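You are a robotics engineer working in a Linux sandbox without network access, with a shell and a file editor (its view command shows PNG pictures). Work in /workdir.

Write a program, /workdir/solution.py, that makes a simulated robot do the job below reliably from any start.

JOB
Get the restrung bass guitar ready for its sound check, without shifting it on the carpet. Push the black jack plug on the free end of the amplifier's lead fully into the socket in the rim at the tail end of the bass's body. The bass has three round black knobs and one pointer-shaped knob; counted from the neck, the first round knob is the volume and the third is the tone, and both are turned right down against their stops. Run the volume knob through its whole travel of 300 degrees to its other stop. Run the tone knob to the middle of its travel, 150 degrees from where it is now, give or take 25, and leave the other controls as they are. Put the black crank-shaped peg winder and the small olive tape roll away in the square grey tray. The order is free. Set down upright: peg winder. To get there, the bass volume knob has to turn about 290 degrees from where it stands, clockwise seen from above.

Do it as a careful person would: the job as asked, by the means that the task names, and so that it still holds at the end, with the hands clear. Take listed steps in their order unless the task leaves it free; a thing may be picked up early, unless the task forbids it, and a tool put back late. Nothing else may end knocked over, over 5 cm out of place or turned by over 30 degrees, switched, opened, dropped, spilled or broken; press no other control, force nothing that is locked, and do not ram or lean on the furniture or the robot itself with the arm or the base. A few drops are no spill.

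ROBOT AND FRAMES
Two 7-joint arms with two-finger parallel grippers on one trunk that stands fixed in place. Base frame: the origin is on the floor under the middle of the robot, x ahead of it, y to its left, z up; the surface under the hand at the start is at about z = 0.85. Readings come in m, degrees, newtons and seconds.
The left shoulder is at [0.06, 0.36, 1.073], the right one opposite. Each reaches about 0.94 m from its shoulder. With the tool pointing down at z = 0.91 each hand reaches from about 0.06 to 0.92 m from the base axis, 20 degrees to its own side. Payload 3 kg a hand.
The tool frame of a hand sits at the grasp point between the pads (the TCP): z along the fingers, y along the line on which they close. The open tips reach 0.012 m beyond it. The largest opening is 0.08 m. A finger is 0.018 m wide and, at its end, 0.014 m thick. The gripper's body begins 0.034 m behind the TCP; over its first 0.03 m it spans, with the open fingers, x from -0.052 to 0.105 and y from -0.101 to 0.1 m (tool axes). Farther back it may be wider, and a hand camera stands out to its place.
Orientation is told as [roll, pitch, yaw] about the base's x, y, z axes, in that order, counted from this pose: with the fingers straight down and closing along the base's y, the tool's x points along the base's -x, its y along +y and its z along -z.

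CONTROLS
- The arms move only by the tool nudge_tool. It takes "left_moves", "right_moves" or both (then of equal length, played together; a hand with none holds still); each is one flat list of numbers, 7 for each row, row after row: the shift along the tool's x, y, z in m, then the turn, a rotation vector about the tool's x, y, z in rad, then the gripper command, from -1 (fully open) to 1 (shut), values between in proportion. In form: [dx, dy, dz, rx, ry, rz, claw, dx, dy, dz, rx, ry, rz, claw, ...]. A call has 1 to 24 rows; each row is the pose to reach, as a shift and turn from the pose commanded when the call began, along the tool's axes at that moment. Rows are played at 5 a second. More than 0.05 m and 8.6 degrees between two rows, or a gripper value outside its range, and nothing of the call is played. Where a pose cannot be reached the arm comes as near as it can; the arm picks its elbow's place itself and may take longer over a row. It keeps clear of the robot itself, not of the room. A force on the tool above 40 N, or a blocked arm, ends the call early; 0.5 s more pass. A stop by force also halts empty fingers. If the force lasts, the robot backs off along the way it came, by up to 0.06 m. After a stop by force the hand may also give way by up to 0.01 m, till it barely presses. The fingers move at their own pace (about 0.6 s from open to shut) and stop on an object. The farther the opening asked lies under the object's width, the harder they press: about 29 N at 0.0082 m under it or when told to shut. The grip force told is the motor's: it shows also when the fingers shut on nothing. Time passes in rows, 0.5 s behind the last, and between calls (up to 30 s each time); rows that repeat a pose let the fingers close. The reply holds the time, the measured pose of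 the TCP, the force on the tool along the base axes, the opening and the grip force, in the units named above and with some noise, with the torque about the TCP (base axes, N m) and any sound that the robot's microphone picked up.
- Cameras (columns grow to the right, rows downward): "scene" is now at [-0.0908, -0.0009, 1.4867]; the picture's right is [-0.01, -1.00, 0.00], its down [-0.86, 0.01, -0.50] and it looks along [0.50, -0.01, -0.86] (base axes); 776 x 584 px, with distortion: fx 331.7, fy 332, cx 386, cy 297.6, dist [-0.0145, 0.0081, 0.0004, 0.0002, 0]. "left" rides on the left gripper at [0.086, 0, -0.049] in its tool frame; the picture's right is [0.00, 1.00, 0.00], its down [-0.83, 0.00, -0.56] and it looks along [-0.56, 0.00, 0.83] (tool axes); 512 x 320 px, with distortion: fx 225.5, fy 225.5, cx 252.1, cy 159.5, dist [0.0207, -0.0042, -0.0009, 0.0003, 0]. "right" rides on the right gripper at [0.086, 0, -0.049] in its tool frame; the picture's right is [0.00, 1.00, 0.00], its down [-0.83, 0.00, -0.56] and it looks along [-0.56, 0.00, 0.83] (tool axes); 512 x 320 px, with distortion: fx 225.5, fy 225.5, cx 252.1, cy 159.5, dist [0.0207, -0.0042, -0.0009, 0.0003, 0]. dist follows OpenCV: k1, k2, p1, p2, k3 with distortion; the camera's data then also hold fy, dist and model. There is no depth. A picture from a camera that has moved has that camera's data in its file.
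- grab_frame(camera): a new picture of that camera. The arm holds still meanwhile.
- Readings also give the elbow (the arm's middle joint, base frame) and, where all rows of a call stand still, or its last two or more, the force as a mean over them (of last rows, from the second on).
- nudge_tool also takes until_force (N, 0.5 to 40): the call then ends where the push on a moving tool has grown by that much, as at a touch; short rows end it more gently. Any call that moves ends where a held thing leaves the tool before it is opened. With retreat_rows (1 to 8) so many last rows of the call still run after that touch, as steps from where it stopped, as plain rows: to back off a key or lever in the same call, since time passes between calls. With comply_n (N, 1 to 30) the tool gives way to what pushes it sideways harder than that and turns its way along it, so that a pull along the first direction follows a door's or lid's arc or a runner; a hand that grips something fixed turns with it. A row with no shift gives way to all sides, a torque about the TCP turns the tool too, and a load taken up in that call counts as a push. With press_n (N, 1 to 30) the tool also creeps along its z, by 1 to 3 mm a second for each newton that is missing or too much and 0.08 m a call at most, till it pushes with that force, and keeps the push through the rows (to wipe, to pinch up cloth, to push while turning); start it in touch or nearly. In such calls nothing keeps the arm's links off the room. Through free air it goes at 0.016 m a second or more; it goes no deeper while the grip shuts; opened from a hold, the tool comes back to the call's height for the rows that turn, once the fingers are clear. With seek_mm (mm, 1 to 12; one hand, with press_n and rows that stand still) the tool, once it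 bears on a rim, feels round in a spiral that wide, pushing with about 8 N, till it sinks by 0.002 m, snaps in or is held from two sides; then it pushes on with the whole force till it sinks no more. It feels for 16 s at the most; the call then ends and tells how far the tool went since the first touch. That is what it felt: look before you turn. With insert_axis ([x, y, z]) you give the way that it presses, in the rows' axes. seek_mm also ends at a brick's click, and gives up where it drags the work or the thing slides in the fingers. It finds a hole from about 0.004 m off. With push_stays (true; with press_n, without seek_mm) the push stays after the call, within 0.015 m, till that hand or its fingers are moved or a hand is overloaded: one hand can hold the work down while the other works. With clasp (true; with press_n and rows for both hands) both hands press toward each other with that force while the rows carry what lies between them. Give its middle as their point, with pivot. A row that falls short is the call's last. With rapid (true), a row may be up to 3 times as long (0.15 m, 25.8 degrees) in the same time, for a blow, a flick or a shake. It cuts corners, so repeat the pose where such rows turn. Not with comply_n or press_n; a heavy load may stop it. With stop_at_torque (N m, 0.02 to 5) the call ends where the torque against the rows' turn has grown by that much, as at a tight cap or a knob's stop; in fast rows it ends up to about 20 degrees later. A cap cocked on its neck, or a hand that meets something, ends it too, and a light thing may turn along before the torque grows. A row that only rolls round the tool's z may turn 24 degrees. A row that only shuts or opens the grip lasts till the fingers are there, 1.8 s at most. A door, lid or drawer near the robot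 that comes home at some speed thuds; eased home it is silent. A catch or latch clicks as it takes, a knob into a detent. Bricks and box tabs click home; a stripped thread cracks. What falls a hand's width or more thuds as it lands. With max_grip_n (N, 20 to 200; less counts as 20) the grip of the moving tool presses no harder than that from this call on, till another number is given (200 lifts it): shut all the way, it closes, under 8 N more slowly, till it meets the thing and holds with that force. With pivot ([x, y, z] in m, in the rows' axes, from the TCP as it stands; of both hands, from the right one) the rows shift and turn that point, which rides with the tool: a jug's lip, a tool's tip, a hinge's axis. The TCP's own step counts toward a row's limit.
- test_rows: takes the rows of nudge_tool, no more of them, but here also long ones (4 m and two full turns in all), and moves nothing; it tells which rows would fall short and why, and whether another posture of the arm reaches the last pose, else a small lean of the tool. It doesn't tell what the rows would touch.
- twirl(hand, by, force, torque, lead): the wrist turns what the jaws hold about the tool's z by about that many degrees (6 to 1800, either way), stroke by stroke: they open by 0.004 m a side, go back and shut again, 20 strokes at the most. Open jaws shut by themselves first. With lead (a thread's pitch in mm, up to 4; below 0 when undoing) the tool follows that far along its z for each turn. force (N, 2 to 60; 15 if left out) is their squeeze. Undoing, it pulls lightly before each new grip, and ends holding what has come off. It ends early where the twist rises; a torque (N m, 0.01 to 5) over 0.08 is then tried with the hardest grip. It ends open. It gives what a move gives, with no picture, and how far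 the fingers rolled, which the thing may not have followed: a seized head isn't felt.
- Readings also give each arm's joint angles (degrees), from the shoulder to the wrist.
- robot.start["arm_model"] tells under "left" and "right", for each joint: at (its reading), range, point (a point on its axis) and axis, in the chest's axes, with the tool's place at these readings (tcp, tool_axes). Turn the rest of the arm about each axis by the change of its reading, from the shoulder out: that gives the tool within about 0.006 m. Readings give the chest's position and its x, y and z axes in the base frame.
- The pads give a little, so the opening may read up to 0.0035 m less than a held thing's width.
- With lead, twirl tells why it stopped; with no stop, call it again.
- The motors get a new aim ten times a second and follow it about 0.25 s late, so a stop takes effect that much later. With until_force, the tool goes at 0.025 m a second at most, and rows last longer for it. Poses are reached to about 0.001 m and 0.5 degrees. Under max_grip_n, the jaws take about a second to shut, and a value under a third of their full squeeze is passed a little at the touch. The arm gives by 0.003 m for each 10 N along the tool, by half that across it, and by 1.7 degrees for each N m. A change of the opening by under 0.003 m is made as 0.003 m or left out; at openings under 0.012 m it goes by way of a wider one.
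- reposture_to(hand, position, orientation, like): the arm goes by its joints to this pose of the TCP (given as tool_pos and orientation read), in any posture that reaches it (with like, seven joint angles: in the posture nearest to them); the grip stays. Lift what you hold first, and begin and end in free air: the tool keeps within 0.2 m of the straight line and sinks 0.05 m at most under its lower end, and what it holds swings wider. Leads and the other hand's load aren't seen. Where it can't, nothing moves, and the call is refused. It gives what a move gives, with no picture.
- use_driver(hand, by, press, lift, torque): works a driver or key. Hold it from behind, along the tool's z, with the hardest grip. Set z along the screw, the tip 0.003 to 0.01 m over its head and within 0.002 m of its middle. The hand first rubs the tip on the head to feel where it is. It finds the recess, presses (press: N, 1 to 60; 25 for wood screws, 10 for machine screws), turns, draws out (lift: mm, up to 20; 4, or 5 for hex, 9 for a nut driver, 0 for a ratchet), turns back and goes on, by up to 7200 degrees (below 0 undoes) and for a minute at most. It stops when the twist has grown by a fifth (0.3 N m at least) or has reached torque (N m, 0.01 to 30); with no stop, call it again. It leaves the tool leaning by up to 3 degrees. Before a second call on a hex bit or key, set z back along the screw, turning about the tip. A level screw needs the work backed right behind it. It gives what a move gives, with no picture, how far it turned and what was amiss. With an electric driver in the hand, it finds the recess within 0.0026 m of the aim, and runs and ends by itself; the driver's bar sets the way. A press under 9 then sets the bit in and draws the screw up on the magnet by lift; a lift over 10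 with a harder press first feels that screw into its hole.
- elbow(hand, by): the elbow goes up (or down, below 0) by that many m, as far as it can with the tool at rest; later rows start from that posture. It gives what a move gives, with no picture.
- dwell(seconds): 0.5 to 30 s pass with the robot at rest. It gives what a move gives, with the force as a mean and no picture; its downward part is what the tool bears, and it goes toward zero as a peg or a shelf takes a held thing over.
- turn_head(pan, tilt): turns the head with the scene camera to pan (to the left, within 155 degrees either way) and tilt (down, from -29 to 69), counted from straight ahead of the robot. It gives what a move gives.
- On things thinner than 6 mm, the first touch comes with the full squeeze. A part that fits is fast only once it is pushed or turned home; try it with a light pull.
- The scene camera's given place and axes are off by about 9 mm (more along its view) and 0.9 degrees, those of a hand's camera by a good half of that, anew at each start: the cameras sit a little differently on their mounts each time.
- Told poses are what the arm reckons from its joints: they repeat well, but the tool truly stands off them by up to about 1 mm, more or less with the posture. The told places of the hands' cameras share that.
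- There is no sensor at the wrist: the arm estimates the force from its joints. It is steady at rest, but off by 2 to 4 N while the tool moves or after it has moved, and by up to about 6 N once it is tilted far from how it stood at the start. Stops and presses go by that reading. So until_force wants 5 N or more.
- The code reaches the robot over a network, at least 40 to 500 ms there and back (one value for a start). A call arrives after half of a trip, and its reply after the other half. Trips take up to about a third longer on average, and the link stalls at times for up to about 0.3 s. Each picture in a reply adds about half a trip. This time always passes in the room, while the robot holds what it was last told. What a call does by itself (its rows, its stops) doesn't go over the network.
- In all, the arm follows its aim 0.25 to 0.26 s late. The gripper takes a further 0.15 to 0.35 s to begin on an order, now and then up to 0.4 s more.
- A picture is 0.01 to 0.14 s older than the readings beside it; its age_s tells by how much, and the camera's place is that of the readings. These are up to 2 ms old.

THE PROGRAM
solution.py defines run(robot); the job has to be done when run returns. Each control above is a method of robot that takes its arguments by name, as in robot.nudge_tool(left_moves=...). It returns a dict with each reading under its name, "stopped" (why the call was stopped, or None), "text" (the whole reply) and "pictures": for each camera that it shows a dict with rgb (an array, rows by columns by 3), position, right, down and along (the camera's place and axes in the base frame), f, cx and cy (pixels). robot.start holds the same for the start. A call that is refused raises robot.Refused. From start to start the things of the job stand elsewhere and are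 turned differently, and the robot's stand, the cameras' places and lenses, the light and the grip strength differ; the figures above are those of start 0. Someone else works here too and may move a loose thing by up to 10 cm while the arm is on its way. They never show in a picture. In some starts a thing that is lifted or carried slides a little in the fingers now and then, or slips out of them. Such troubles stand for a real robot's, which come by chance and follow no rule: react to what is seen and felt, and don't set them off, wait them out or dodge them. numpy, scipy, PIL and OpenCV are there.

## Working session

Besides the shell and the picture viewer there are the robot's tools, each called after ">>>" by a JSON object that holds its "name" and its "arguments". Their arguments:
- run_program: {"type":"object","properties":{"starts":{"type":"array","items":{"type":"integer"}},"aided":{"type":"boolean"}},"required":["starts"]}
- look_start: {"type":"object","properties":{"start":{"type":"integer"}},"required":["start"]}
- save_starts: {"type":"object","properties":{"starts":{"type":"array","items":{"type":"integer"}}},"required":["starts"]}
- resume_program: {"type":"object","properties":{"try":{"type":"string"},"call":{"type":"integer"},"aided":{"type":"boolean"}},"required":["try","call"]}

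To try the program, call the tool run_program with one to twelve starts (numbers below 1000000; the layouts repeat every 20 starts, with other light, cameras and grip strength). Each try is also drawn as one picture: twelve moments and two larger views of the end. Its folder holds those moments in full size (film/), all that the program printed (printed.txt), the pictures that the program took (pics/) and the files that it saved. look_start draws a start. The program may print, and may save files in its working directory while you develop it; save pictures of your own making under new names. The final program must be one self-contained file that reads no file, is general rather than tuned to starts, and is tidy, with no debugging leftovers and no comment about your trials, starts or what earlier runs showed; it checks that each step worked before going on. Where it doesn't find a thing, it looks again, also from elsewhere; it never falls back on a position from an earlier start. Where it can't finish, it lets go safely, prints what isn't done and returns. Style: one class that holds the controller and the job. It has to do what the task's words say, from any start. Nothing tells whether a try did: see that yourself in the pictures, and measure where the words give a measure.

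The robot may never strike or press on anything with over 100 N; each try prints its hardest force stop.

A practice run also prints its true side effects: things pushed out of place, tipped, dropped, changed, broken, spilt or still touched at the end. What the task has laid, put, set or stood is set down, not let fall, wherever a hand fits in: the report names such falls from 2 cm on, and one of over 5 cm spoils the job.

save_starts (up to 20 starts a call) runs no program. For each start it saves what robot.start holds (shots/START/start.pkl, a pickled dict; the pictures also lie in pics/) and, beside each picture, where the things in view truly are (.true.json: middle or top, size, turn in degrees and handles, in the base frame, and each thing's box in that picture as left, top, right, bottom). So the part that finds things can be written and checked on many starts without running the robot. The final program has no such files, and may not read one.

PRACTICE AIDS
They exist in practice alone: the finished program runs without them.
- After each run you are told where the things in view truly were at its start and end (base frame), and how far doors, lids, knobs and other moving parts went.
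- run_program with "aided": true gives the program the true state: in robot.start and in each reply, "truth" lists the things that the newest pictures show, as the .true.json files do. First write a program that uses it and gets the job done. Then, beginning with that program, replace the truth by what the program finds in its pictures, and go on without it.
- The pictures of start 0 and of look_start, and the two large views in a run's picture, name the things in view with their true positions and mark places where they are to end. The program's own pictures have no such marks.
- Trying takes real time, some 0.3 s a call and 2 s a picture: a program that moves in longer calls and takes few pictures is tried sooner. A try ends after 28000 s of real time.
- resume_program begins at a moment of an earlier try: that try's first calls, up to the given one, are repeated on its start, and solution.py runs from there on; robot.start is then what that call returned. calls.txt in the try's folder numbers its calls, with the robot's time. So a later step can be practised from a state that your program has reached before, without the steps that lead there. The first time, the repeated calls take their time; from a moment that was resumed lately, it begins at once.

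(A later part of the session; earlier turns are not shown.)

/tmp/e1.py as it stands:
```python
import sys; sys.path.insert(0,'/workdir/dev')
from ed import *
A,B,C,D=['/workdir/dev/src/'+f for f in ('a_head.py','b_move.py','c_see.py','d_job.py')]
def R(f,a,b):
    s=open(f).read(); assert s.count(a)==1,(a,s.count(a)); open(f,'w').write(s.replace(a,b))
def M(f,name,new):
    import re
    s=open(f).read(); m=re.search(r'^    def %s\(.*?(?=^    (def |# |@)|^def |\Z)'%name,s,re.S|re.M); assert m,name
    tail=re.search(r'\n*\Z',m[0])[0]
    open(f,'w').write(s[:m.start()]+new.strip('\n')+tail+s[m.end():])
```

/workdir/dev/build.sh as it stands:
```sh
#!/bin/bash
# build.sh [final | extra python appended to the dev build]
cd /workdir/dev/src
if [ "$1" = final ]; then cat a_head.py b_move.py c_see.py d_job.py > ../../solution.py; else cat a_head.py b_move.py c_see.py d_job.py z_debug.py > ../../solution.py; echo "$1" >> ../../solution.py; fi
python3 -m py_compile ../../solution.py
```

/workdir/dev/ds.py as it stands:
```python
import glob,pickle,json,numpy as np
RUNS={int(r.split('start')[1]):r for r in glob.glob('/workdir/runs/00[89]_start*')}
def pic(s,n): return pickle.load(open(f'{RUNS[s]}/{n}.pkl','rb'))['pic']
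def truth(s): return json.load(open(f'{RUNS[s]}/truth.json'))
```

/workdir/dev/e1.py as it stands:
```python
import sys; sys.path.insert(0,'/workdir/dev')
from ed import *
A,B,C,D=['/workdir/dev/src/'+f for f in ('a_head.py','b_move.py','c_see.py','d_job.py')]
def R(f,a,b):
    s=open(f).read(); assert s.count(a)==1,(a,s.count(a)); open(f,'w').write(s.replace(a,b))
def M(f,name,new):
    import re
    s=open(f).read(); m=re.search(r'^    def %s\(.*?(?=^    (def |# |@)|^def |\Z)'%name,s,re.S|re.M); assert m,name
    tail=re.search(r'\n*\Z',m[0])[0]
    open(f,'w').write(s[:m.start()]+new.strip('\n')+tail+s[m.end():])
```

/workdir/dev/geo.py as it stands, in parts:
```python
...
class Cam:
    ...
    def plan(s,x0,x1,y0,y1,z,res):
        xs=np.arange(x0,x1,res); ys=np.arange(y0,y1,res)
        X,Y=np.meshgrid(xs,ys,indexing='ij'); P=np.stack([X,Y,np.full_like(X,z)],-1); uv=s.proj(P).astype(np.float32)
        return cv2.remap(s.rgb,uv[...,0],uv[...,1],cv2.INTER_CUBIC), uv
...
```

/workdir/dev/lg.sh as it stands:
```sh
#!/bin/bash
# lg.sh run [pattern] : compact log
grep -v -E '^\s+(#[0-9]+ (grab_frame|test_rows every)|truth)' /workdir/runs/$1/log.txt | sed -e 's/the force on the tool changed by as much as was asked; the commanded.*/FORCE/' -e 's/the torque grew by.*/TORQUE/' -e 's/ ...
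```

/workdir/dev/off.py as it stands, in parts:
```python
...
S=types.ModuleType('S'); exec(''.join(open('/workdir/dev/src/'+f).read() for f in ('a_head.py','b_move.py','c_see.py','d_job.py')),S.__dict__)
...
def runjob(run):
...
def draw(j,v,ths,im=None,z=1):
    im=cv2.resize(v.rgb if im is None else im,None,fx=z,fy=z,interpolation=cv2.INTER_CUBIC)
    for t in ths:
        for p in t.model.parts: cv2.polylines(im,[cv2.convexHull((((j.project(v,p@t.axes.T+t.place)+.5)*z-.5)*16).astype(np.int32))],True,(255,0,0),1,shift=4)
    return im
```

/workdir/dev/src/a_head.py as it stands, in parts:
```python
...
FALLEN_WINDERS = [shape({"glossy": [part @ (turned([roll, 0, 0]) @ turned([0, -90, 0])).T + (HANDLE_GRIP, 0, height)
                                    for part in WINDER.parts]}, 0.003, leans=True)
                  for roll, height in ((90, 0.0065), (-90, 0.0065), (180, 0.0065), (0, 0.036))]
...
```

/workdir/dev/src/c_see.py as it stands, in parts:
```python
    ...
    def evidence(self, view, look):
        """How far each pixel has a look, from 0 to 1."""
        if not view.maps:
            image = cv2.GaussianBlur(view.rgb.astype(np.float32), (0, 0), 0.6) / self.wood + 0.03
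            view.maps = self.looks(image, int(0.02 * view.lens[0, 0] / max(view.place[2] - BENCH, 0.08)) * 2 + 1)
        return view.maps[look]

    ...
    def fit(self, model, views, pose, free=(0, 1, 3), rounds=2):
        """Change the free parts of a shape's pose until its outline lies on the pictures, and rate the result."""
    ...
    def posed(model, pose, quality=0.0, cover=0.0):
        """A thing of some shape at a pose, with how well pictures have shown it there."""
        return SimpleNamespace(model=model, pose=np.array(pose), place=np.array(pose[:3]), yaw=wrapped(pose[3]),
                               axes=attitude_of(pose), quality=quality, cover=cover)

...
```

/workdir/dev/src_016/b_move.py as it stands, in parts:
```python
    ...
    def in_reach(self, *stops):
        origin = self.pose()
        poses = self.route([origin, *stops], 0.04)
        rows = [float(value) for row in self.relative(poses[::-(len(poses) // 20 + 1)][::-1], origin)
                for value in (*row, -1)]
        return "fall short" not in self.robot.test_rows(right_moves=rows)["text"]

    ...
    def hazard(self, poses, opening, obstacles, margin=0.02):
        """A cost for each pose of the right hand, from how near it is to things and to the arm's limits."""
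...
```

```bash
cd /workdir/dev; W=190 ./lg.sh 020_start53 | sed -n '20,200p'
```

```text
   16.5 grasps([winder]) -> [Plan({'cost': 0.029,'pitch': 0,'yaw': 91.634})]
   #13 r [0.5249,-0.7895,0.9612] [0.1,0.0,-0.5] F[0.8,-0.1,-0.2] M-0.03 gap 0.0801  
   26.8 still_there([tape]) -> True
           = Thing([0.526,-0.7905,0.85] 0 q0.93 c297)
   #15 r [0.5265,-0.7912,0.8892] [-0.4,-0.5,0.0] F[0.3,-1.0,1.0] M-0.06 gap 0.0429  
   #17 r [0.526,-0.7909,0.8647] [0.1,0.1,0.0] F[1.1,-0.4,1.2] M-0.05 gap 0.0429 {'until_force': 8} 
   #18 r [0.526,-0.7907,0.8649] [0.1,0.1,0.0] F[1.4,-0.7,0.0] M-0.1 gap 0.0264 {'max_grip_n': 20} 
   32.4 take([tape]) -> True
           = Thing([0.526,-0.7905,0.85] 0 q0.93 c297)
   #19 r [0.5258,-0.7901,0.9031] [0.1,0.1,0.1] F[-0.2,0.2,-1.1] M-0.02 gap 0.0264  
   #21 r [0.3597,-0.6331,0.9023] [0.0,0.1,-45.8] F[1.6,-1.3,-0.6] M-0.06 gap 0.0264  
   37.1 still_there([tray]) -> True
           = Thing([0.3732,-0.6459,0.85] 43 q0.83 c3564)
   #23 r [0.3598,-0.6335,0.8839] [-0.3,-0.2,-46.3] F[0.9,-0.5,1.0] M-0.04 gap 0.0264  
   #24 r [0.3615,-0.6329,0.8688] [0.0,0.3,-46.3] F[1.1,0.1,0.8] M-0.03 gap 0.0264 {'until_force': 7} stopped in row 6 (right hand): FORCE
   #25 r [0.3615,-0.6329,0.8688] [0.1,0.2,-46.3] F[1.1,0.0,0.5] M-0.03 gap 0.0354  
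   #26 r [0.3605,-0.6334,0.904] [0.0,0.2,-46.3] F[0.5,-1.6,-0.3] M-0.1 gap 0.0354  
   43.2 stow([tape]) -> None
   #27 r [0.3608,-0.6333,0.9598] [0.0,0.1,-46.3] F[0.7,-0.5,0.3] M-0.06 gap 0.0796  
   #28 r [0.3613,-0.6327,0.9937] [-0.1,0.1,-39.8] F[2.0,-0.5,0.3] M-0.08 gap 0.0796  
   #30 r [0.3617,-0.6328,0.994] [0.0,-0.4,40.1] F[0.5,0.6,-0.7] M-0.02 gap 0.0796  
   48.7 seek([tray]) -> True
           = Thing([0.3728,-0.6456,0.85] 44 q0.93 c5812)
   48.7 seek([tape]) -> True
           = Thing([0.3614,-0.6353,0.854] 0 q0.76 c310)
   48.7 search([tape]) -> None
   48.7 grasps([winder]) -> [Plan({'cost': 1.638,'pitch': 0,'yaw': 91.634})]
   #33 r [0.6055,-0.4693,0.9623] [0.3,0.1,91.6] F[-0.2,-1.1,0.5] M0.05 gap 0.0796  
   52.2 still_there([winder]) -> True
           = Thing([0.6053,-0.4697,0.85] -180 q0.82 c720)
   #35 r [0.6055,-0.4707,0.9452] [-0.4,0.1,91.5] F[0.6,-1.0,-0.5] M-0.02 gap 0.0447  
   #37 r [0.6051,-0.4695,0.9099] [0.1,0.0,91.5] F[0.5,-0.2,1.7] M-0.04 gap 0.0293 {'until_force': 8} 
   #38 r [0.6051,-0.4695,0.91] [0.1,0.0,91.5] F[0.6,-0.1,1.9] M-0.04 gap 0.0134 {'max_grip_n': 200} 
   57.6 take([winder]) -> True
           = Thing([0.6053,-0.4697,0.85] -180 q0.82 c720)
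   #39 r [0.6048,-0.4697,0.9481] [0.2,0.0,91.6] F[0.2,-0.3,-0.4] M-0.13 gap 0.0134  
   #41 r [0.3601,-0.6748,0.9479] [-0.1,0.0,119.2] F[0.7,0.7,-0.7] M-0.14 gap 0.0134  
   62.6 still_there([tray]) -> True
           = Thing([0.3713,-0.6443,0.85] 44 q0.97 c2638)
   #43 r [0.3599,-0.6747,0.938] [0.0,21.9,119.0] F[0.1,-1.4,1.1] M-0.07 gap 0.0134  
   #44 r [0.3599,-0.6746,0.9379] [0.0,21.9,119.0] F[0.0,-1.5,1.3] M-0.08 gap 0.0405  
   #45 r [0.3599,-0.6746,0.9379] [0.0,21.9,119.0] F[0.0,-1.5,1.4] M-0.08 gap 0.0  
DROPPED winder
   #46 r [0.3599,-0.6746,0.9379] [0.0,21.9,119.0] F[0.0,-1.6,1.3] M-0.08 gap 0.0099  
   #47 r [0.3532,-0.6632,0.9698] [0.1,21.9,119.1] F[-0.5,-1.3,-1.6] M0.05 gap 0.0099  
   69.0 stow([winder]) -> None
   #48 r [0.3713,-0.6939,0.9943] [-0.2,0.0,80.3] F[1.2,-0.2,-0.5] M-0.05 gap 0.0801  
   #50 r [0.3705,-0.6948,0.9938] [0.0,0.2,19.8] F[0.2,-0.6,-0.8] M-0.03 gap 0.0801  
   74.2 seek([tray]) -> True
           = Thing([0.3726,-0.6446,0.85] 44 q0.84 c4164)
   74.2 seek([winder]) -> True
           = Thing([0.331,-0.6627,0.8515] -47 q0.53 c282 LYING0 [ -4. -16.])
   74.2 search([winder]) -> None
   #52 r [0.3864,-0.6742,0.9603] [-4.0,15.9,41.9] F[-0.5,-0.6,0.1] M-0.03 gap 0.0801  
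   78.1 still_there([winder]) -> True
           = Thing([0.3308,-0.6639,0.8515] -48 q0.63 c216 LYING0 [ -4. -16.])
   #54 r [0.3858,-0.6746,0.8966] [-3.9,15.9,41.8] F[0.9,-0.2,2.6] M-0.14 gap 0.0385  
   #56 r [0.3815,-0.6812,0.8712] [-3.8,15.9,42.3] F[0.2,-0.7,0.7] M-0.06 gap 0.0385 {'until_force': 8} 
   #57 r [0.3818,-0.6809,0.8723] [-3.7,16.2,42.2] F[0.5,0.1,3.4] M-0.08 gap 0.0277 {'max_grip_n': 200} 
   87.5 take([winder]) -> True
           = Thing([0.3308,-0.6639,0.8515] -48 q0.63 c216 LYING0 [ -4. -16.])
   #58 r [0.3816,-0.6805,0.9154] [-4.3,16.2,42.2] F[0.1,-0.9,-1.6] M-0.18 gap 0.0273  
   #60 r [0.606,-0.4702,0.9157] [0.1,15.8,154.6] F[-1.2,-1.8,-0.3] M-0.06 gap 0.0273  
   #61 r [0.6048,-0.4689,0.893] [0.2,16.5,155.1] F[0.2,-0.3,-1.1] M-0.07 gap 0.0273  
   #62 r [0.6046,-0.4695,0.8753] [0.4,16.0,155.2] F[1.0,-1.2,0.6] M0.04 gap 0.0273 {'until_force': 7} 
   #63 r [0.6047,-0.4695,0.8754] [0.4,16.0,155.2] F[1.1,-1.2,1.2] M0.03 gap 0.0363  
   #64 r [0.5963,-0.4662,0.9093] [0.4,16.0,155.2] F[0.8,-0.1,-0.7] M-0.09 gap 0.0363  
   99.0 stand_up() -> None
   #65 r [0.5962,-0.4659,0.9599] [0.4,16.2,155.1] F[0.7,-1.3,-0.2] M-0.06 gap 0.0796  
   #66 r [0.6025,-0.4553,0.99] [0.4,-0.1,120.0] F[0.9,-0.8,-0.9] M-0.04 gap 0.0796  
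   #68 r [0.6025,-0.4554,0.9903] [0.1,-0.4,60.0] F[0.5,-0.3,-0.5] M-0.02 gap 0.0796  
  105.7 seek([winder]) -> True
           = Thing([0.8142,-0.5018,0.85] 136 q0.58 c467)
  105.7 search([winder]) -> None
  105.7 grasps([winder]) -> [Plan({'cost': 37.193,'pitch': 24,'yaw': 451.486})]
   #71 r [0.8135,-0.4811,0.9614] [0.5,24.1,92.6] F[-9.8,7.6,1.2] M0.36 gap 0.0781  
  110.6 seek([winder]) -> True
           = Thing([0.7375,-0.4815,0.85] -36 q0.77 c156)
  110.6 still_there([winder]) -> False
           = Thing([0.7375,-0.4815,0.85] -36 q0.77 c156)
  110.6 take([winder]) -> False
           = Thing([0.7375,-0.4815,0.85] -36 q0.77 c156)
  110.6 stow([winder]) -> None
   #73 r [0.6904,-0.5031,0.9886] [0.0,-0.5,19.3] F[0.1,-0.3,0.2] M-0.18 gap 0.0796  heard: pop,thud
   #75 r [0.7135,-0.4384,0.99] [-0.1,-0.3,-60.2] F[0.4,-1.3,-0.5] M0.02 gap 0.0796  
  119.3 seek([winder]) -> True
           = Thing([0.8526,-0.5825,0.8624] 75 q0.66 c247 LYING3 [  6. -49.])
  119.3 search([winder]) -> None
   #77 r [0.7835,-0.4474,0.9718] [-29.1,2.5,74.6] F[-0.7,-0.8,0.1] M0.04 gap 0.0796  
   #78 r [0.8326,-0.5216,0.9601] [8.2,48.5,171.3] F[0.6,-1.7,-1.4] M0.04 gap 0.0796  
  131.2 seek([winder]) -> True
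           = Thing([0.9036,-0.4557,0.85] 54 q0.52 c342 LYING2 [0. 0.])
  131.2 still_there([winder]) -> False
           = Thing([0.9036,-0.4557,0.85] 54 q0.52 c342 LYING2 [0. 0.])
  131.2 take([winder]) -> False
           = Thing([0.9036,-0.4557,0.85] 54 q0.52 c342 LYING2 [0. 0.])
  131.2 stand_up() -> None
   #80 r [0.8362,-0.4165,0.968] [-26.8,-9.4,44.9] F[0.7,4.8,2.1] M0.24 gap 0.0796  
   #81 r [0.838,-0.4036,0.9717] [0.0,-14.9,-40.0] F[0.4,-0.3,-0.7] M-0.1 gap 0.0796  
   #83 r [0.8383,-0.4014,0.9723] [0.0,-14.9,-40.0] F[-0.3,-2.3,-0.3] M-0.03 gap 0.0796  
  142.6 seek([winder]) -> False
           = Thing([0.9036,-0.4557,0.85] 54 q0.52 c342 LYING2 [0. 0.])
   #85 r [0.8226,-0.3876,1.0493] [0.0,-15.0,-40.0] F[1.0,-0.3,-1.1] M-0.05 gap 0.0796  
   #87 r [0.8234,-0.3879,1.0499] [0.0,-14.9,-40.0] F[0.3,-1.5,0.0] M-0.06 gap 0.0796  
  146.8 seek([winder]) -> True
           = Thing([1.0995,-0.2757,0.8507] -75 q0.68 c313 LYING1 [  6. -26.])
  146.8 search([winder]) -> None
   #89 r [0.8853,-0.3619,1.029] [0.5,-13.6,-48.0] F[-0.2,-1.1,-0.9] M-0.11 gap 0.0796  right hand out of reach,approached as far as the arm can: row 2 (row 2: the arm is stretched; short by 
  150.2 seek([winder]) -> False
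           = Thing([1.0995,-0.2757,0.8507] -75 q0.68 c313 LYING1 [  6. -26.])
   #91 r [0.8852,-0.3606,1.0289] [0.6,-13.6,-48.0] F[0.4,-1.0,-0.2] M-0.09 gap 0.0796  right hand out of reach,approached as far as the arm can: row 1 (row 1: the arm is stretched; short by 
   #93 r [0.8854,-0.3606,1.0284] [0.6,-13.5,-47.5] F[0.2,-0.6,-1.2] M-0.14 gap 0.0796  right hand out of reach,approached as far as the arm can: row 1 (row 1: the arm is stretched; short by 
  153.3 seek([winder]) -> False
           = Thing([1.0995,-0.2757,0.8507] -75 q0.68 c313 LYING1 [  6. -26.])
   #95 r [0.8852,-0.3598,1.028] [0.6,-13.5,-47.5] F[0.6,-1.2,-0.4] M-0.14 gap 0.0796  right hand out of reach,approached as far as the arm can: row 1 (row 1: the arm is stretched; short by 0
   #97 r [0.8853,-0.3598,1.028] [0.6,-13.5,-47.5] F[1.1,-1.7,-0.8] M-0.13 gap 0.0796  right hand out of reach,approached as far as the arm can: row 1 (row 1: the arm is stretched; short by 0
  157.6 seek([winder]) -> False
           = Thing([1.0995,-0.2757,0.8507] -75 q0.68 c313 LYING1 [  6. -26.])
   #99 r [0.4004,-0.6612,1.16] [0.2,9.9,0.2] F[0.7,-0.6,-0.2] M-0.05 gap 0.0796  
   #101 r [0.5202,-0.6598,1.1197] [-0.3,-21.5,0.1] F[-0.1,-1.3,-0.2] M-0.14 gap 0.0796  
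   #103 r [0.551,-0.5001,1.1614] [0.3,9.9,-70.1] F[1.2,-3.0,-0.3] M-0.05 gap 0.0796  
   #105 r [0.5188,-0.2003,1.1505] [0.2,10.3,0.2] F[0.6,-1.2,0.8] M-0.11 gap 0.0796  
   #107 r [0.5499,-0.4508,1.1499] [-0.2,14.9,89.9] F[-0.4,-1.1,1.0] M-0.04 gap 0.0796  
  177.6 seek([winder]) -> True
           = Thing([0.4812,-0.9686,0.8489] -99 q0.80 c161 LYING2 [-6.  9.])
  177.6 search([winder]) -> None
  177.6 still_there([winder]) -> False
           = Thing([0.4812,-0.9686,0.8489] -99 q0.80 c161 LYING2 [-6.  9.])
  177.6 take([winder]) -> False
           = Thing([0.4812,-0.9686,0.8489] -99 q0.80 c161 LYING2 [-6.  9.])
  177.6 stand_up() -> None
   #109 r [0.4805,-0.968,0.9896] [-0.1,-0.2,80.0] F[0.3,0.6,0.4] M-0.04 gap 0.0796  
   #111 r [0.4811,-0.9686,0.9887] [-0.2,0.3,0.2] F[0.4,-1.0,0.3] M-0.04 gap 0.0796  
  188.3 seek([winder]) -> False
           = Thing([0.4812,-0.9686,0.8489] -99 q0.80 c161 LYING2 [-6.  9.])
   #113 r [0.4808,-0.9684,1.0695] [-0.1,-0.2,-0.3] F[0.8,0.3,-0.8] M-0.19 gap 0.0796  
   #115 r [0.4809,-0.9694,1.0695] [0.0,-0.1,60.3] F[1.3,-1.0,0.4] M-0.12 gap 0.0796  
  194.0 seek([winder]) -> False
           = Thing([0.4812,-0.9686,0.8489] -99 q0.80 c161 LYING2 [-6.  9.])
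   #117 r [0.4015,-0.6598,1.1591] [-0.4,9.7,-0.4] F[0.9,-2.2,-0.2] M-0.1 gap 0.0796  
   #119 r [0.5201,-0.6583,1.1195] [0.3,-21.6,0.1] F[1.0,-1.3,-0.3] M-0.11 gap 0.0796  
   #121 r [0.5503,-0.501,1.1605] [0.1,10.1,-70.2] F[1.6,-1.9,0.0] M-0.06 gap 0.0796  
   #123 r [0.5186,-0.1995,1.15] [-0.1,9.9,0.3] F[0.4,-1.9,-0.8] M-0.11 gap 0.0796  
   #125 r [0.5495,-0.4508,1.1493] [0.4,14.9,90.2] F[0.3,0.7,0.0] M0.0 gap 0.0796  
  211.6 seek([winder]) -> True
           = Thing([0.4803,-0.9667,0.8482] -100 q0.81 c162 LYING2 [-10.  11.])
  211.6 search([winder]) -> None
   #127 r [0.4787,-0.9586,0.9591] [-0.4,9.8,79.4] F[0.8,-1.4,0.3] M-0.06 gap 0.0796  
  218.3 seek([winder]) -> False
           = Thing([0.4803,-0.9667,0.8482] -100 q0.81 c162 LYING2 [-10.  11.])
   #129 r [0.4802,-0.9668,0.9886] [0.0,0.3,59.8] F[1.6,-0.7,-1.2] M-0.06 gap 0.0796  
   #131 r [0.4805,-0.9668,0.9891] [0.0,-0.1,-20.0] F[0.9,-0.6,0.0] M-0.1 gap 0.0796  
  224.0 seek([winder]) -> True
           = Thing([0.4757,-0.9926,0.8499] -85 q0.56 c603 LYING3 [ 1. 10.])
  224.0 search([winder]) -> None
  224.0 still_there([winder]) -> False
           = Thing([0.4757,-0.9926,0.8499] -85 q0.56 c603 LYING3 [ 1. 10.])
  224.0 take([winder]) -> False
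           = Thing([0.4757,-0.9926,0.8499] -85 q0.56 c603 LYING3 [ 1. 10.])
  224.0 stand_up() -> None
   #133 r [0.4755,-0.9922,0.9892] [0.1,0.0,-19.8] F[1.3,0.1,0.0] M-0.1 gap 0.0796  
   #135 r [0.4759,-0.9936,0.9904] [0.0,-0.1,-79.9] F[0.9,-1.8,0.4] M0.01 gap 0.0796  
  229.3 seek([winder]) -> True
           = Thing([0.4779,-1.0473,0.8592] 92 q0.57 c525 LYING2 [37.  8.])
  229.3 search([winder]) -> None
   #137 r [0.477,-1.0243,0.9638] [-8.5,16.7,64.6] F[0.4,-1.3,0.0] M-0.1 gap 0.0796  
   #138 r [0.4772,-1.0298,0.9588] [-0.1,21.8,92.5] F[1.5,-1.5,-0.1] M-0.02 gap 0.0796  
  237.7 seek([winder]) -> True
           = Thing([0.4793,-1.0554,0.85] 89 q0.70 c227 LYING3 [0. 0.])
  237.7 still_there([winder]) -> False
           = Thing([0.4793,-1.0554,0.85] 89 q0.70 c227 LYING3 [0. 0.])
  237.7 take([winder]) -> False
           = Thing([0.4793,-1.0554,0.85] 89 q0.70 c227 LYING3 [0. 0.])
  237.7 stand_up() -> None
   #140 r [0.4459,-1.0431,0.9855] [-0.5,-15.0,-20.2] F[2.0,-1.9,-0.1] M-0.1 gap 0.0796  
   #142 r [0.485,-1.0199,0.9858] [0.2,-15.0,-99.8] F[-0.6,-0.8,0.6] M0.01 gap 0.0796  
  246.6 seek([winder]) -> True
           = Thing([0.4782,-0.9557,0.8491] 96 q0.58 c503 LYING2 [ -5. -28.])
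  246.6 search([winder]) -> None
   #144 r [0.4451,-0.9149,0.9605] [5.7,-27.4,3.1] F[1.3,-1.5,-1.1] M0.03 gap 0.0796  
  253.2 seek([winder]) -> True
```

View /workdir/runs/020_start53/film.png

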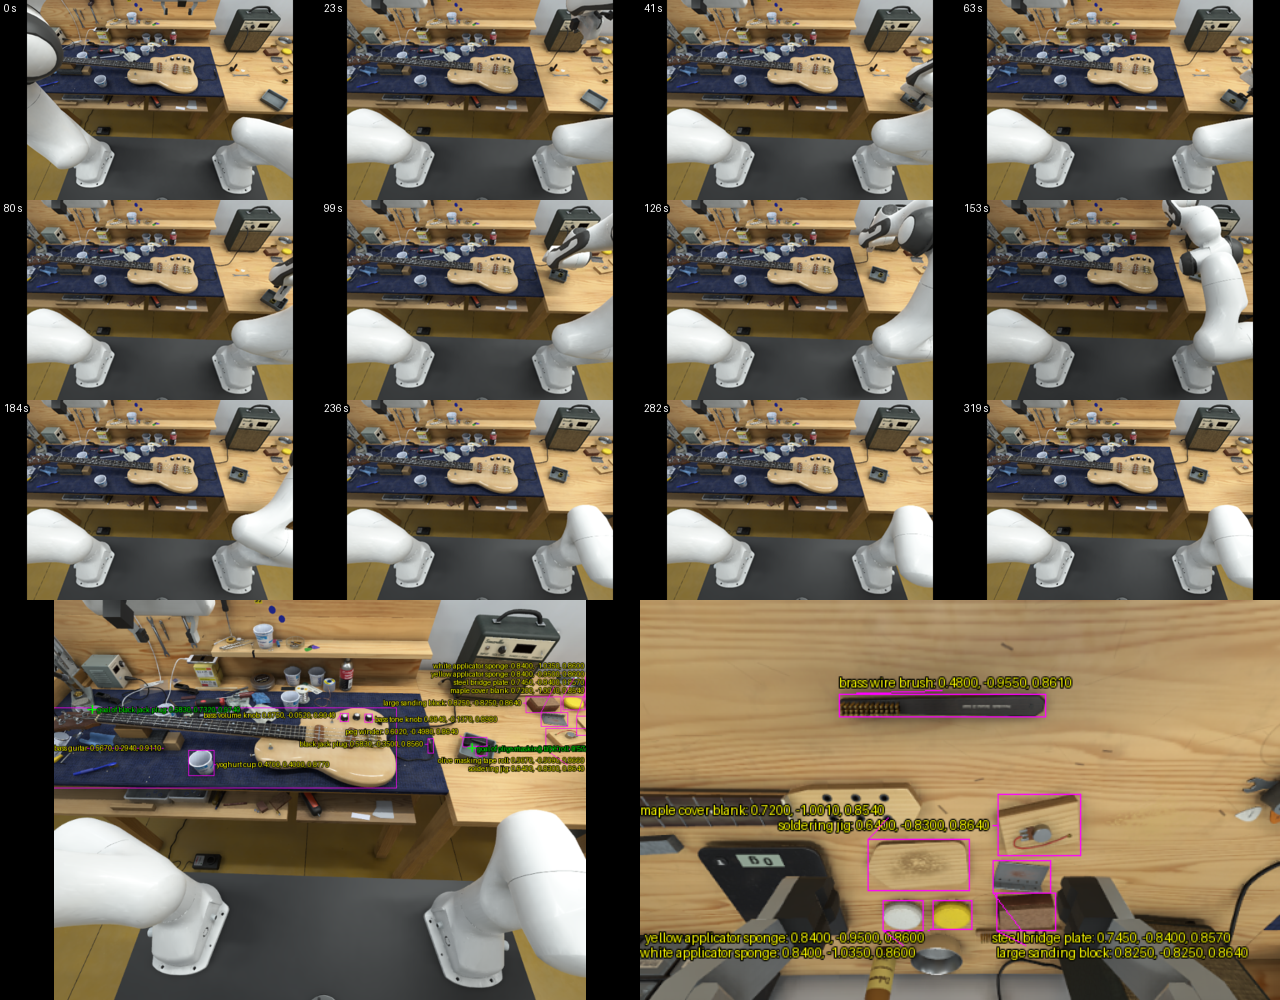

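```bash
cd /workdir/runs; for r in 01[0-6]_*/log.txt; do grep -h "grasps(" $r | sed -e "s/.*grasps(\[\([a-z]*\)\]).*'cost': \([0-9.e-]*\).*/\1 \2/" ; done | sort -k2 -g | tail -12; echo; for r in 01[0-6]_*/log.txt; do grep -h -A1 -E "(seek|still_there)\(\[(winder|tape)\]\) -> True" $r | grep Thing | sed -e 's/.*0\.\(85[0-9]*\)\].* q\([0-9.]*\) c\([0-9]*\).*/\1 \2 \3/'; done | sort -k2 -g | head -20; grep -E "truth|DROPPED" 020_start53/log.txt | sed -n 8,16p
```

```text
winder 2.844
winder 2.861
winder 2.868
tape 3.07
tape 3.387
tape 3.541
winder 3.63
winder 3.936
tape 4.125
tape 6.621
tape 11.607
tape 18.334

85 0.44 178
85 0.50 561
85 0.50 561
85 0.50 562
854 0.50 581
854 0.50 95
85 0.51 100
85 0.51 128
85 0.51 97
854 0.51 720
85 0.52 105
85 0.53 104
85 0.53 104
85 0.54 117
85 0.54 185
85 0.54 223
85 0.54 223
85 0.55 246
85 0.55 447
854 0.56 715
        truth jack [0.583, -0.35, 0.856] -90.0 90; peg [0.621, -0.468, 0.887] -179.0 0; tape [0.36, -0.635, 0.897] -169.0 0; grey [0.373, -0.644, 0.862] -136.0 0
        truth jack [0.583, -0.35, 0.856] -90.0 90; peg [0.621, -0.468, 0.887] -179.0 0; tape [0.362, -0.634, 0.863] -170.0 0; grey [0.373, -0.644, 0.862] -136.0 0
        truth jack [0.583, -0.35, 0.856] -90.0 90; peg [0.621, -0.468, 0.887] -179.0 0; tape [0.362, -0.634, 0.863] -170.0 0; grey [0.373, -0.644, 0.862] -136.0 0
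        truth jack [0.583, -0.35, 0.856] -90.0 90; peg [0.621, -0.468, 0.887] -179.0 0; tape [0.362, -0.634, 0.863] -170.0 0; grey [0.373, -0.644, 0.862] -136.0 0
        truth jack [0.583, -0.35, 0.856] -90.0 90; peg [0.621, -0.468, 0.887] -179.0 0; tape [0.362, -0.634, 0.863] -170.0 0; grey [0.373, -0.644, 0.862] -136.0 0
        truth jack [0.583, -0.35, 0.856] -90.0 90; peg [0.372, -0.667, 0.925] -151.0 1; tape [0.362, -0.634, 0.863] -170.0 0; grey [0.373, -0.644, 0.862] -136.0 0
DROPPED winder
        truth jack [0.583, -0.35, 0.856] -90.0 90; peg [0.358, -0.669, 0.861] -139.0 90; tape [0.362, -0.634, 0.863] -170.0 0; grey [0.373, -0.644, 0.862] -136.0 0
        truth jack [0.583, -0.35, 0.856] -90.0 90; peg [0.358, -0.669, 0.861] -139.0 90; tape [0.362, -0.634, 0.863] -170.0 0; grey [0.373, -0.644, 0.862] -136.0 0
```

```bash
cd /workdir/dev; cat > /tmp/p.py <<'EOF'
from e1 import *
R(D,'''            cost = self.hazard(path, opening, obstacles, 0.008).max() + 4 * bool(plans) + 20 * (1 + axes[2, 2])
''','''            pinches = (abs((obstacles - place) @ axes) < (0.012, opening / 2, 0.012)).all(1).any()
            cost = (self.hazard(path, opening, obstacles, 0.008).max() + 4 * bool(plans) + 20 * (1 + axes[2, 2])
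                    + TOO_RISKY * pinches)
''')
R(D,'''        tried.append(plan.number)
''','''        if plan.cost > TOO_RISKY:
            raise RuntimeError("the winder has fallen where the hand cannot take it")
        tried.append(plan.number)
''')
R(D,'''            plan = next((plan for plan in plans[name][:10] if self.in_reach(*plan.path)), None)
            if plan is None:
                raise RuntimeError(f"the {name} is out of reach")
''','''            plan = next((p for p in plans[name][:10] if p.cost < TOO_RISKY and self.in_reach(*p.path)), None)
            if plan is None:
                raise RuntimeError(f"the hand cannot get at the {name}")
''')
R(A,'''GOOD_FIT = 0.5
''','''GOOD_FIT = 0.5
TOO_RISKY = 35
''')
R(D,"((0.14, 0.1), (0.22, 0.22))","((0.14, 0.1), (0.22, 0.17))")
R(D,"doubt = int(reach > 0.25) + int(reach > 0.2 and thing.model.leans)","doubt = int(reach > 0.25) + int(reach > 0.15 and thing.model.leans)")
EOF
PYTHONPATH=. python3 /tmp/p.py; ./build.sh "$(cat drop2.txt)"; grep -n "tape.*grasps\|grasps(\[tape\]).*\(11\.6\|18\.3\|6\.62\)" ../runs/01*/log.txt
```

```text
../runs/010_start40/log.txt:116:   46.2 grasps([tape]) -> [Plan({'cost': 6.621, 'pitch': 12, 'yaw': 15.0})]
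../runs/016_start67/log.txt:53:   39.3 grasps([tape]) -> [Plan({'cost': 11.607, 'pitch': -15, 'yaw': 15.0})]
../runs/016_start67/log.txt:92:   67.3 grasps([tape]) -> [Plan({'cost': 18.334, 'pitch': -15, 'yaw': 15.0})]
```

>>> {"name": "run_program", "arguments": {"starts": [53], "aided": true}}

```text
start 53: the program ran to its end; ended at 262 s after 183 calls; force stops 0; side effects: none; picture: runs/021_start53/film.png
truly, at the start (base frame, m): black jack plug middle [0.583, -0.35, 0.856], turned -90.0 degrees; bass guitar middle [0.567, 0.294, 0.911], turned 38.0 degrees; bass volume knob middle [0.675, -0.052, 0.904], turned to 0.0 degrees (shut 0.0, open 300.0); bass tone knob middle [0.684, -0.137, 0.898], turned to 0.0 degrees (shut 0.0, open 300.0); peg winder middle [0.621, -0.468, 0.887], turned -179.0 degrees; grey tray top [0.373, -0.644, 0.854], turned -136.0 degrees; olive masking tape roll middle [0.527, -0.789, 0.859], turned -124.0 degrees; pickup selector switch middle [0.508, 0.182, 0.927], turned to 0.0 degrees (shut -22.0, open 22.0); grey tray middle [0.373, -0.644, 0.862], turned -136.0 degrees; bass boost knob middle [0.684, -0.095, 0.901], turned to 20.0 degrees (shut 0.0, open 300.0); filter pointer knob middle [0.668, -0.176, 0.894], turned to 135.0 degrees (shut 0.0, open 150.0)
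truly, at the end (base frame, m): black jack plug middle [0.583, -0.35, 0.856], turned -90.0 degrees; bass guitar middle [0.567, 0.294, 0.911], turned 38.0 degrees; bass volume knob middle [0.675, -0.052, 0.904], turned to 0.0 degrees (shut 0.0, open 300.0); bass tone knob middle [0.684, -0.137, 0.898], turned to 0.0 degrees (shut 0.0, open 300.0); peg winder middle [0.395, -0.644, 0.891], turned -91.0 degrees; grey tray top [0.373, -0.645, 0.854], turned -136.0 degrees; olive masking tape roll middle [0.361, -0.635, 0.863], turned -169.0 degrees; grey tray middle [0.373, -0.645, 0.862], turned -136.0 degrees; pot nut spanner middle [0.58, -0.525, 0.851], turned -88.0 degrees; white guitar pick middle [0.628, -0.555, 0.851], turned -86.0 degrees; orange guitar pick middle [0.628, -0.515, 0.851], turned -122.0 degrees; pickup selector switch middle [0.508, 0.182, 0.927], turned to 0.0 degrees (shut -22.0, open 22.0); soldering jig middle [0.64, -0.83, 0.864], turned -75.0 degrees; yoghurt cup middle [0.47, 0.4, 0.877], turned -90.0 degrees; amplifier volume knob middle [0.82, -0.572, 1.053], turned to 0.0 degrees (shut 0.0, open 300.0); silver jack plug middle [0.808, -0.526, 1.053], turned -90.0 degrees
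truly, parts that move: bass volume knob turns from 0 (shut) to 300 (open) degrees: 0 at the start, 0 to 0 on the way, 0 at the end; bass tone knob turns from 0 (shut) to 300 (open) degrees: 0 at the start, 0 to 0 on the way, 0 at the end; pickup selector switch turns from -22 (shut) to 22 (open) degrees: 0 at the start, 0 to 0 on the way, 0 at the end; bass boost knob turns from 0 (shut) to 300 (open) degrees: 20 at the start, 20 to 20 on the way, 20 at the end; filter pointer knob turns from 0 (shut) to 150 (open) degrees: 135 at the start, 135 to 135 on the way, 135 at the end; amplifier volume knob turns from 0 (shut) to 300 (open) degrees: 0 at the start, 0 to 0 on the way, 0 at the end
Not done: putting the winder and the tape away: the winder and the tape are not both in the tray
```

```bash
cd /workdir/dev; W=150 ./lg.sh 021_start53 | sed -n '/DROPPED/,$p' | grep -v -E '^\s+#' | grep -v "seek(\[tray" | head -120; grep truth ../runs/021_start53/log.txt | sed -e 's/.*peg/peg/' -e 's/; tape.*//' | uniq
```

```text
DROPPED winder
   67.7 stow([winder]) -> None
           = Thing([0.3728,-0.6446,0.85] 44 q0.84 c4155)
   72.9 seek([winder]) -> True
           = Thing([0.3186,-0.6488,0.8534] -44 q0.46 c195 LYING0 [0. 0.])
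   72.9 search([winder]) -> None
   76.9 still_there([winder]) -> True
           = Thing([0.3197,-0.6499,0.8534] -44 q0.50 c270 LYING0 [0. 0.])
   83.2 take([winder]) -> True
           = Thing([0.3197,-0.6499,0.8534] -44 q0.50 c270 LYING0 [0. 0.])
   93.9 stand_up() -> None
   99.2 seek([winder]) -> True
           = Thing([0.4909,-0.84,0.8511] 32 q0.68 c923 LYING0 [2. 1.])
   99.2 search([winder]) -> None
  103.3 still_there([winder]) -> True
           = Thing([0.4892,-0.8413,0.8511] 32 q0.73 c420 LYING0 [2. 1.])
  107.3 take([winder]) -> False
           = Thing([0.4892,-0.8413,0.8511] 32 q0.73 c420 LYING0 [2. 1.])
  107.3 stand_up() -> None
  112.2 seek([winder]) -> True
           = Thing([0.4899,-0.8403,0.8509] 32 q0.69 c728 LYING0 [2. 1.])
  112.2 search([winder]) -> None
  116.2 still_there([winder]) -> True
           = Thing([0.4905,-0.8402,0.8509] 32 q0.71 c488 LYING0 [2. 1.])
  121.2 take([winder]) -> True
           = Thing([0.4905,-0.8402,0.8509] 32 q0.71 c488 LYING0 [2. 1.])
  129.1 stand_up() -> None
  134.5 seek([winder]) -> True
           = Thing([0.4517,-0.8828,0.8522] 24 q0.67 c907 LYING0 [-12. -14.])
  134.5 search([winder]) -> None
  139.2 still_there([winder]) -> True
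           = Thing([0.451,-0.8833,0.8522] 24 q0.63 c427 LYING0 [-12. -14.])
  142.8 take([winder]) -> False
           = Thing([0.451,-0.8833,0.8522] 24 q0.63 c427 LYING0 [-12. -14.])
  142.8 stand_up() -> None
  147.3 seek([winder]) -> True
           = Thing([0.4517,-0.8828,0.8521] 24 q0.61 c688 LYING0 [-12. -13.])
  147.3 search([winder]) -> None
  151.7 seek([winder]) -> True
           = Thing([0.6154,-0.8724,0.85] 93 q0.67 c143 LYING0 [0. 0.])
  151.7 still_there([winder]) -> False
           = Thing([0.6154,-0.8724,0.85] 93 q0.67 c143 LYING0 [0. 0.])
  151.7 take([winder]) -> False
           = Thing([0.6154,-0.8724,0.85] 93 q0.67 c143 LYING0 [0. 0.])
  151.7 stand_up() -> None
  157.0 seek([winder]) -> True
           = Thing([0.502,-0.8927,0.8502] 102 q0.61 c450 LYING3 [-1. -1.])
  157.0 search([winder]) -> None
  161.2 seek([winder]) -> True
           = Thing([0.4446,-0.8759,0.85] 35 q0.57 c485 LYING3 [0. 0.])
  161.2 still_there([winder]) -> False
           = Thing([0.4446,-0.8759,0.85] 35 q0.57 c485 LYING3 [0. 0.])
  161.2 take([winder]) -> False
           = Thing([0.4446,-0.8759,0.85] 35 q0.57 c485 LYING3 [0. 0.])
  161.2 stand_up() -> None
  165.8 seek([winder]) -> True
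           = Thing([0.4728,-0.9912,0.8477] -88 q0.59 c598 LYING3 [-12.  14.])
  165.8 search([winder]) -> None
  172.1 seek([winder]) -> True
           = Thing([0.4545,-0.8774,0.85] 27 q0.58 c279 LYING0 [0. 0.])
  172.1 still_there([winder]) -> False
           = Thing([0.4545,-0.8774,0.85] 27 q0.58 c279 LYING0 [0. 0.])
  172.1 take([winder]) -> False
           = Thing([0.4545,-0.8774,0.85] 27 q0.58 c279 LYING0 [0. 0.])
  172.1 stand_up() -> None
  177.7 seek([winder]) -> True
           = Thing([0.4517,-0.8825,0.8519] 24 q0.65 c679 LYING0 [-10. -10.])
  177.7 search([winder]) -> None
  183.4 still_there([winder]) -> True
           = Thing([0.4519,-0.8826,0.8519] 25 q0.71 c504 LYING0 [-10. -10.])
  188.9 take([winder]) -> True
           = Thing([0.4519,-0.8826,0.8519] 25 q0.71 c504 LYING0 [-10. -10.])
  197.6 stand_up() -> None
  204.2 seek([winder]) -> True
           = Thing([0.4217,-0.9256,0.8501] 29 q0.67 c871 LYING0 [ 0. -1.])
  204.2 search([winder]) -> None
  207.6 still_there([winder]) -> True
           = Thing([0.4215,-0.9257,0.8501] 29 q0.70 c413 LYING0 [ 0. -1.])
  213.2 take([winder]) -> True
           = Thing([0.4215,-0.9257,0.8501] 29 q0.70 c413 LYING0 [ 0. -1.])
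  224.8 stand_up() -> None
  233.1 seek([winder]) -> True
           = Thing([0.5167,-0.7946,0.85] -58 q0.79 c939)
  233.1 search([winder]) -> None
  233.1 grasps([winder]) -> [Plan({'cost': 1.606,'pitch': 0,'yaw': 31.961})]
  237.3 still_there([winder]) -> True
           = Thing([0.5164,-0.7948,0.85] -57 q0.81 c672)
  242.8 take([winder]) -> True
           = Thing([0.5164,-0.7948,0.85] -57 q0.81 c672)
  246.9 still_there([tray]) -> True
           = Thing([0.3713,-0.6461,0.85] 44 q0.92 c4835)
  253.1 stow([winder]) -> None
           = Thing([0.3715,-0.6459,0.85] 44 q0.87 c6171)
  258.1 seek([winder]) -> True
           = Thing([0.3937,-0.66,0.854] -98 q0.64 c522)
  258.1 search([winder]) -> None
END 262.4
peg [0.621, -0.468, 0.887] -179.0 0
peg [0.37, -0.666, 0.924] -152.0 1
peg [0.347, -0.655, 0.861] -134.0 90
peg [0.503, -0.814, 0.857] -58.0 90
peg [0.466, -0.859, 0.861] -72.0 108
peg [0.435, -0.9, 0.857] -61.0 90
peg [0.509, -0.781, 0.887] -58.0 0
peg [0.395, -0.643, 0.925] -91.0 1
peg [0.395, -0.644, 0.891] -91.0 0
```

```bash
cd /workdir/dev; W=150 ./lg.sh 021_start53 | sed -n '/DROPPED/,/142.8 stand_up/p' | grep -v "seek(\[tray" | grep -v "= Thing"
```

```text
DROPPED winder
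   #46 r [0.358,-0.6736,0.937] [0.0,21.8,118.7] F[0.4,-0.6,0.3] M-0.17 gap 0.0099  
   #47 r [0.352,-0.6629,0.9696] [0.1,21.8,118.7] F[0.1,-2.2,-0.6] M-0.14 gap 0.0099  
   67.7 stow([winder]) -> None
   #48 r [0.3686,-0.6927,0.9944] [-0.1,0.0,80.2] F[1.9,1.8,-0.4] M-0.02 gap 0.0801  
   #50 r [0.3686,-0.693,0.994] [-0.1,-0.1,19.7] F[0.1,-0.8,0.8] M-0.18 gap 0.0801  
   72.9 seek([winder]) -> True
   72.9 search([winder]) -> None
   #52 r [0.3723,-0.6703,0.9596] [0.5,0.1,-44.1] F[0.9,-1.4,1.5] M0.1 gap 0.0801  
   76.9 still_there([winder]) -> True
   #54 r [0.3744,-0.6712,0.8944] [0.6,0.3,-43.8] F[0.9,-0.4,1.3] M-0.11 gap 0.0385  
   #56 r [0.3743,-0.6716,0.8869] [0.5,0.2,-43.9] F[1.5,-1.3,0.8] M-0.18 gap 0.0385 {'until_force': 8} stopped in row 4 (right hand): FORCE
   #57 r [0.374,-0.6714,0.8693] [0.1,-0.1,-43.9] F[0.5,-2.9,2.4] M-0.07 gap 0.0385 {'until_force': 8} stopped in row 4 (right hand): FORCE
   #58 r [0.374,-0.6714,0.8693] [0.1,-0.1,-43.9] F[0.3,-2.9,1.5] M-0.08 gap 0.0275 {'max_grip_n': 200} 
   83.2 take([winder]) -> True
   #59 r [0.3741,-0.6713,0.9035] [0.2,-0.1,-43.9] F[0.9,-0.9,-1.3] M-0.05 gap 0.0275  
   #61 r [0.5253,-0.7894,0.904] [-0.1,-0.3,32.1] F[-0.6,-0.1,1.2] M-0.01 gap 0.0275  
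   #62 r [0.5259,-0.79,0.8821] [0.0,0.0,32.5] F[-0.1,-0.8,1.2] M-0.09 gap 0.0275  
   #63 r [0.5258,-0.7902,0.8652] [0.1,0.0,32.5] F[1.3,0.0,2.0] M-0.01 gap 0.0275 {'until_force': 7} stopped in row 7 (right hand): FORCE
   #64 r [0.5258,-0.7904,0.8652] [0.5,-0.2,32.5] F[0.8,-0.2,1.1] M-0.03 gap 0.0363  
   #65 r [0.5259,-0.7898,0.8995] [0.5,-0.2,32.5] F[-0.6,-1.7,-0.7] M-0.11 gap 0.0363  
   93.9 stand_up() -> None
   #66 r [0.5253,-0.7897,0.9607] [0.4,-0.3,32.5] F[1.4,-0.4,-0.4] M-0.06 gap 0.0799  
   #67 r [0.5383,-0.7984,0.9895] [-0.1,0.0,40.0] F[0.8,0.1,0.4] M-0.05 gap 0.0799  
   #69 r [0.5382,-0.7981,0.9899] [0.0,0.2,-20.3] F[0.6,-0.3,-0.4] M-0.01 gap 0.0799  
   99.2 seek([winder]) -> True
   99.2 search([winder]) -> None
   #71 r [0.4846,-0.8441,0.9607] [-0.5,-13.2,33.2] F[0.5,-0.3,1.6] M-0.11 gap 0.0799  
  103.3 still_there([winder]) -> True
   #73 r [0.4826,-0.8458,0.8906] [0.3,-13.1,31.9] F[1.3,-1.0,1.8] M-0.08 gap 0.0253  
   #75 r [0.4845,-0.8442,0.9598] [0.3,-13.0,32.4] F[0.7,-1.7,-0.4] M-0.03 gap 0.0253  
  107.3 take([winder]) -> False
  107.3 stand_up() -> None
   #76 r [0.4893,-0.8413,0.9911] [-0.4,-0.5,39.9] F[0.3,-1.4,-0.7] M-0.09 gap 0.0801  
   #78 r [0.4892,-0.8411,0.9911] [-0.4,0.3,-40.0] F[0.9,-1.1,0.1] M-0.08 gap 0.0801  
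  112.2 seek([winder]) -> True
  112.2 search([winder]) -> None
   #80 r [0.5254,-0.7925,0.9607] [1.0,1.7,32.4] F[0.5,-1.0,0.6] M-0.12 gap 0.0801  
  116.2 still_there([winder]) -> True
   #82 r [0.526,-0.7923,0.8901] [1.1,1.7,31.8] F[1.0,0.0,0.6] M-0.09 gap 0.0378  
   #84 r [0.5247,-0.7931,0.865] [1.1,1.7,31.8] F[1.1,-1.2,1.0] M0.04 gap 0.0378 {'until_force': 8} 
   #85 r [0.5248,-0.7931,0.8649] [1.1,1.7,31.8] F[1.1,-1.1,1.0] M0.03 gap 0.0277 {'max_grip_n': 200} 
  121.2 take([winder]) -> True
   #86 r [0.5249,-0.7927,0.903] [1.1,1.7,31.8] F[0.8,-0.3,-0.6] M-0.07 gap 0.0277  
   #88 r [0.4908,-0.8399,0.904] [1.0,0.2,26.4] F[1.5,-0.2,0.2] M0.0 gap 0.0277  
   #89 r [0.4903,-0.8406,0.8805] [1.0,-0.4,25.9] F[-0.2,-1.3,1.0] M-0.02 gap 0.0277  
   #90 r [0.4905,-0.8404,0.8739] [1.2,0.1,26.4] F[1.4,0.9,2.2] M-0.08 gap 0.0277 {'until_force': 7} stopped in row 4 (right hand): FORCE
   #91 r [0.4905,-0.8404,0.8739] [1.2,0.1,26.4] F[1.2,0.6,1.5] M-0.07 gap 0.0367  
   #92 r [0.4903,-0.8412,0.9085] [1.2,0.1,26.5] F[-0.2,-1.1,-1.3] M-0.15 gap 0.0367  
  129.1 stand_up() -> None
   #93 r [0.49,-0.8412,0.9601] [1.5,-0.2,26.5] F[0.9,-0.8,0.3] M-0.09 gap 0.0799  
   #94 r [0.5019,-0.849,0.9897] [-0.3,0.2,19.5] F[0.6,-0.3,-0.9] M-0.04 gap 0.0799  
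   #96 r [0.502,-0.8485,0.9908] [-0.3,0.0,80.5] F[1.3,-0.8,0.2] M-0.1 gap 0.0799  
  134.5 seek([winder]) -> True
  134.5 search([winder]) -> None
   #98 r [0.4356,-0.887,0.9595] [0.3,-27.0,23.6] F[2.5,-0.5,-0.6] M0.04 gap 0.0799  
  139.2 still_there([winder]) -> True
   #100 r [0.4348,-0.889,0.8895] [0.1,-27.4,23.8] F[0.3,-0.9,-0.1] M0.03 gap 0.0257  
   #102 r [0.4355,-0.8887,0.9601] [0.1,-27.3,23.8] F[0.9,-1.9,-1.3] M0.08 gap 0.0257  
  142.8 take([winder]) -> False
  142.8 stand_up() -> None
```

```bash
cd /workdir/dev; cat > t21.py <<'EOF'
from off import *
j,V,sv=runjob('021_start53')
ims=[]
for n,pose in ((74,(0.4892,-0.8413,0.8511,32,2,1)),(101,(0.451,-0.8833,0.8522,24,-12,-14))):
    v=V[n]; t0=j.posed(S.FALLEN_WINDERS[0],pose); t=j.fit(t0.model,[v],pose); print(t.pose.round(4),t.quality)
    ims+= [draw(j,v,[t0,t])*np.maximum(v.free,0.5)[...,None], np.dstack([j.evidence(v,'glossy')*255]*3)]
cv2.imwrite('/tmp/m.png',np.vstack([np.hstack(ims[:2]),np.hstack(ims[2:])]).astype(np.uint8)[...,::-1])
EOF
python3 t21.py
```

```text
[ 0.488  -0.8424  0.8511 31.7739  2.      1.    ] 0.32016631960868835
[  0.4481  -0.8853   0.8522  19.7049 -12.     -14.    ] 0.11184090375900269
```

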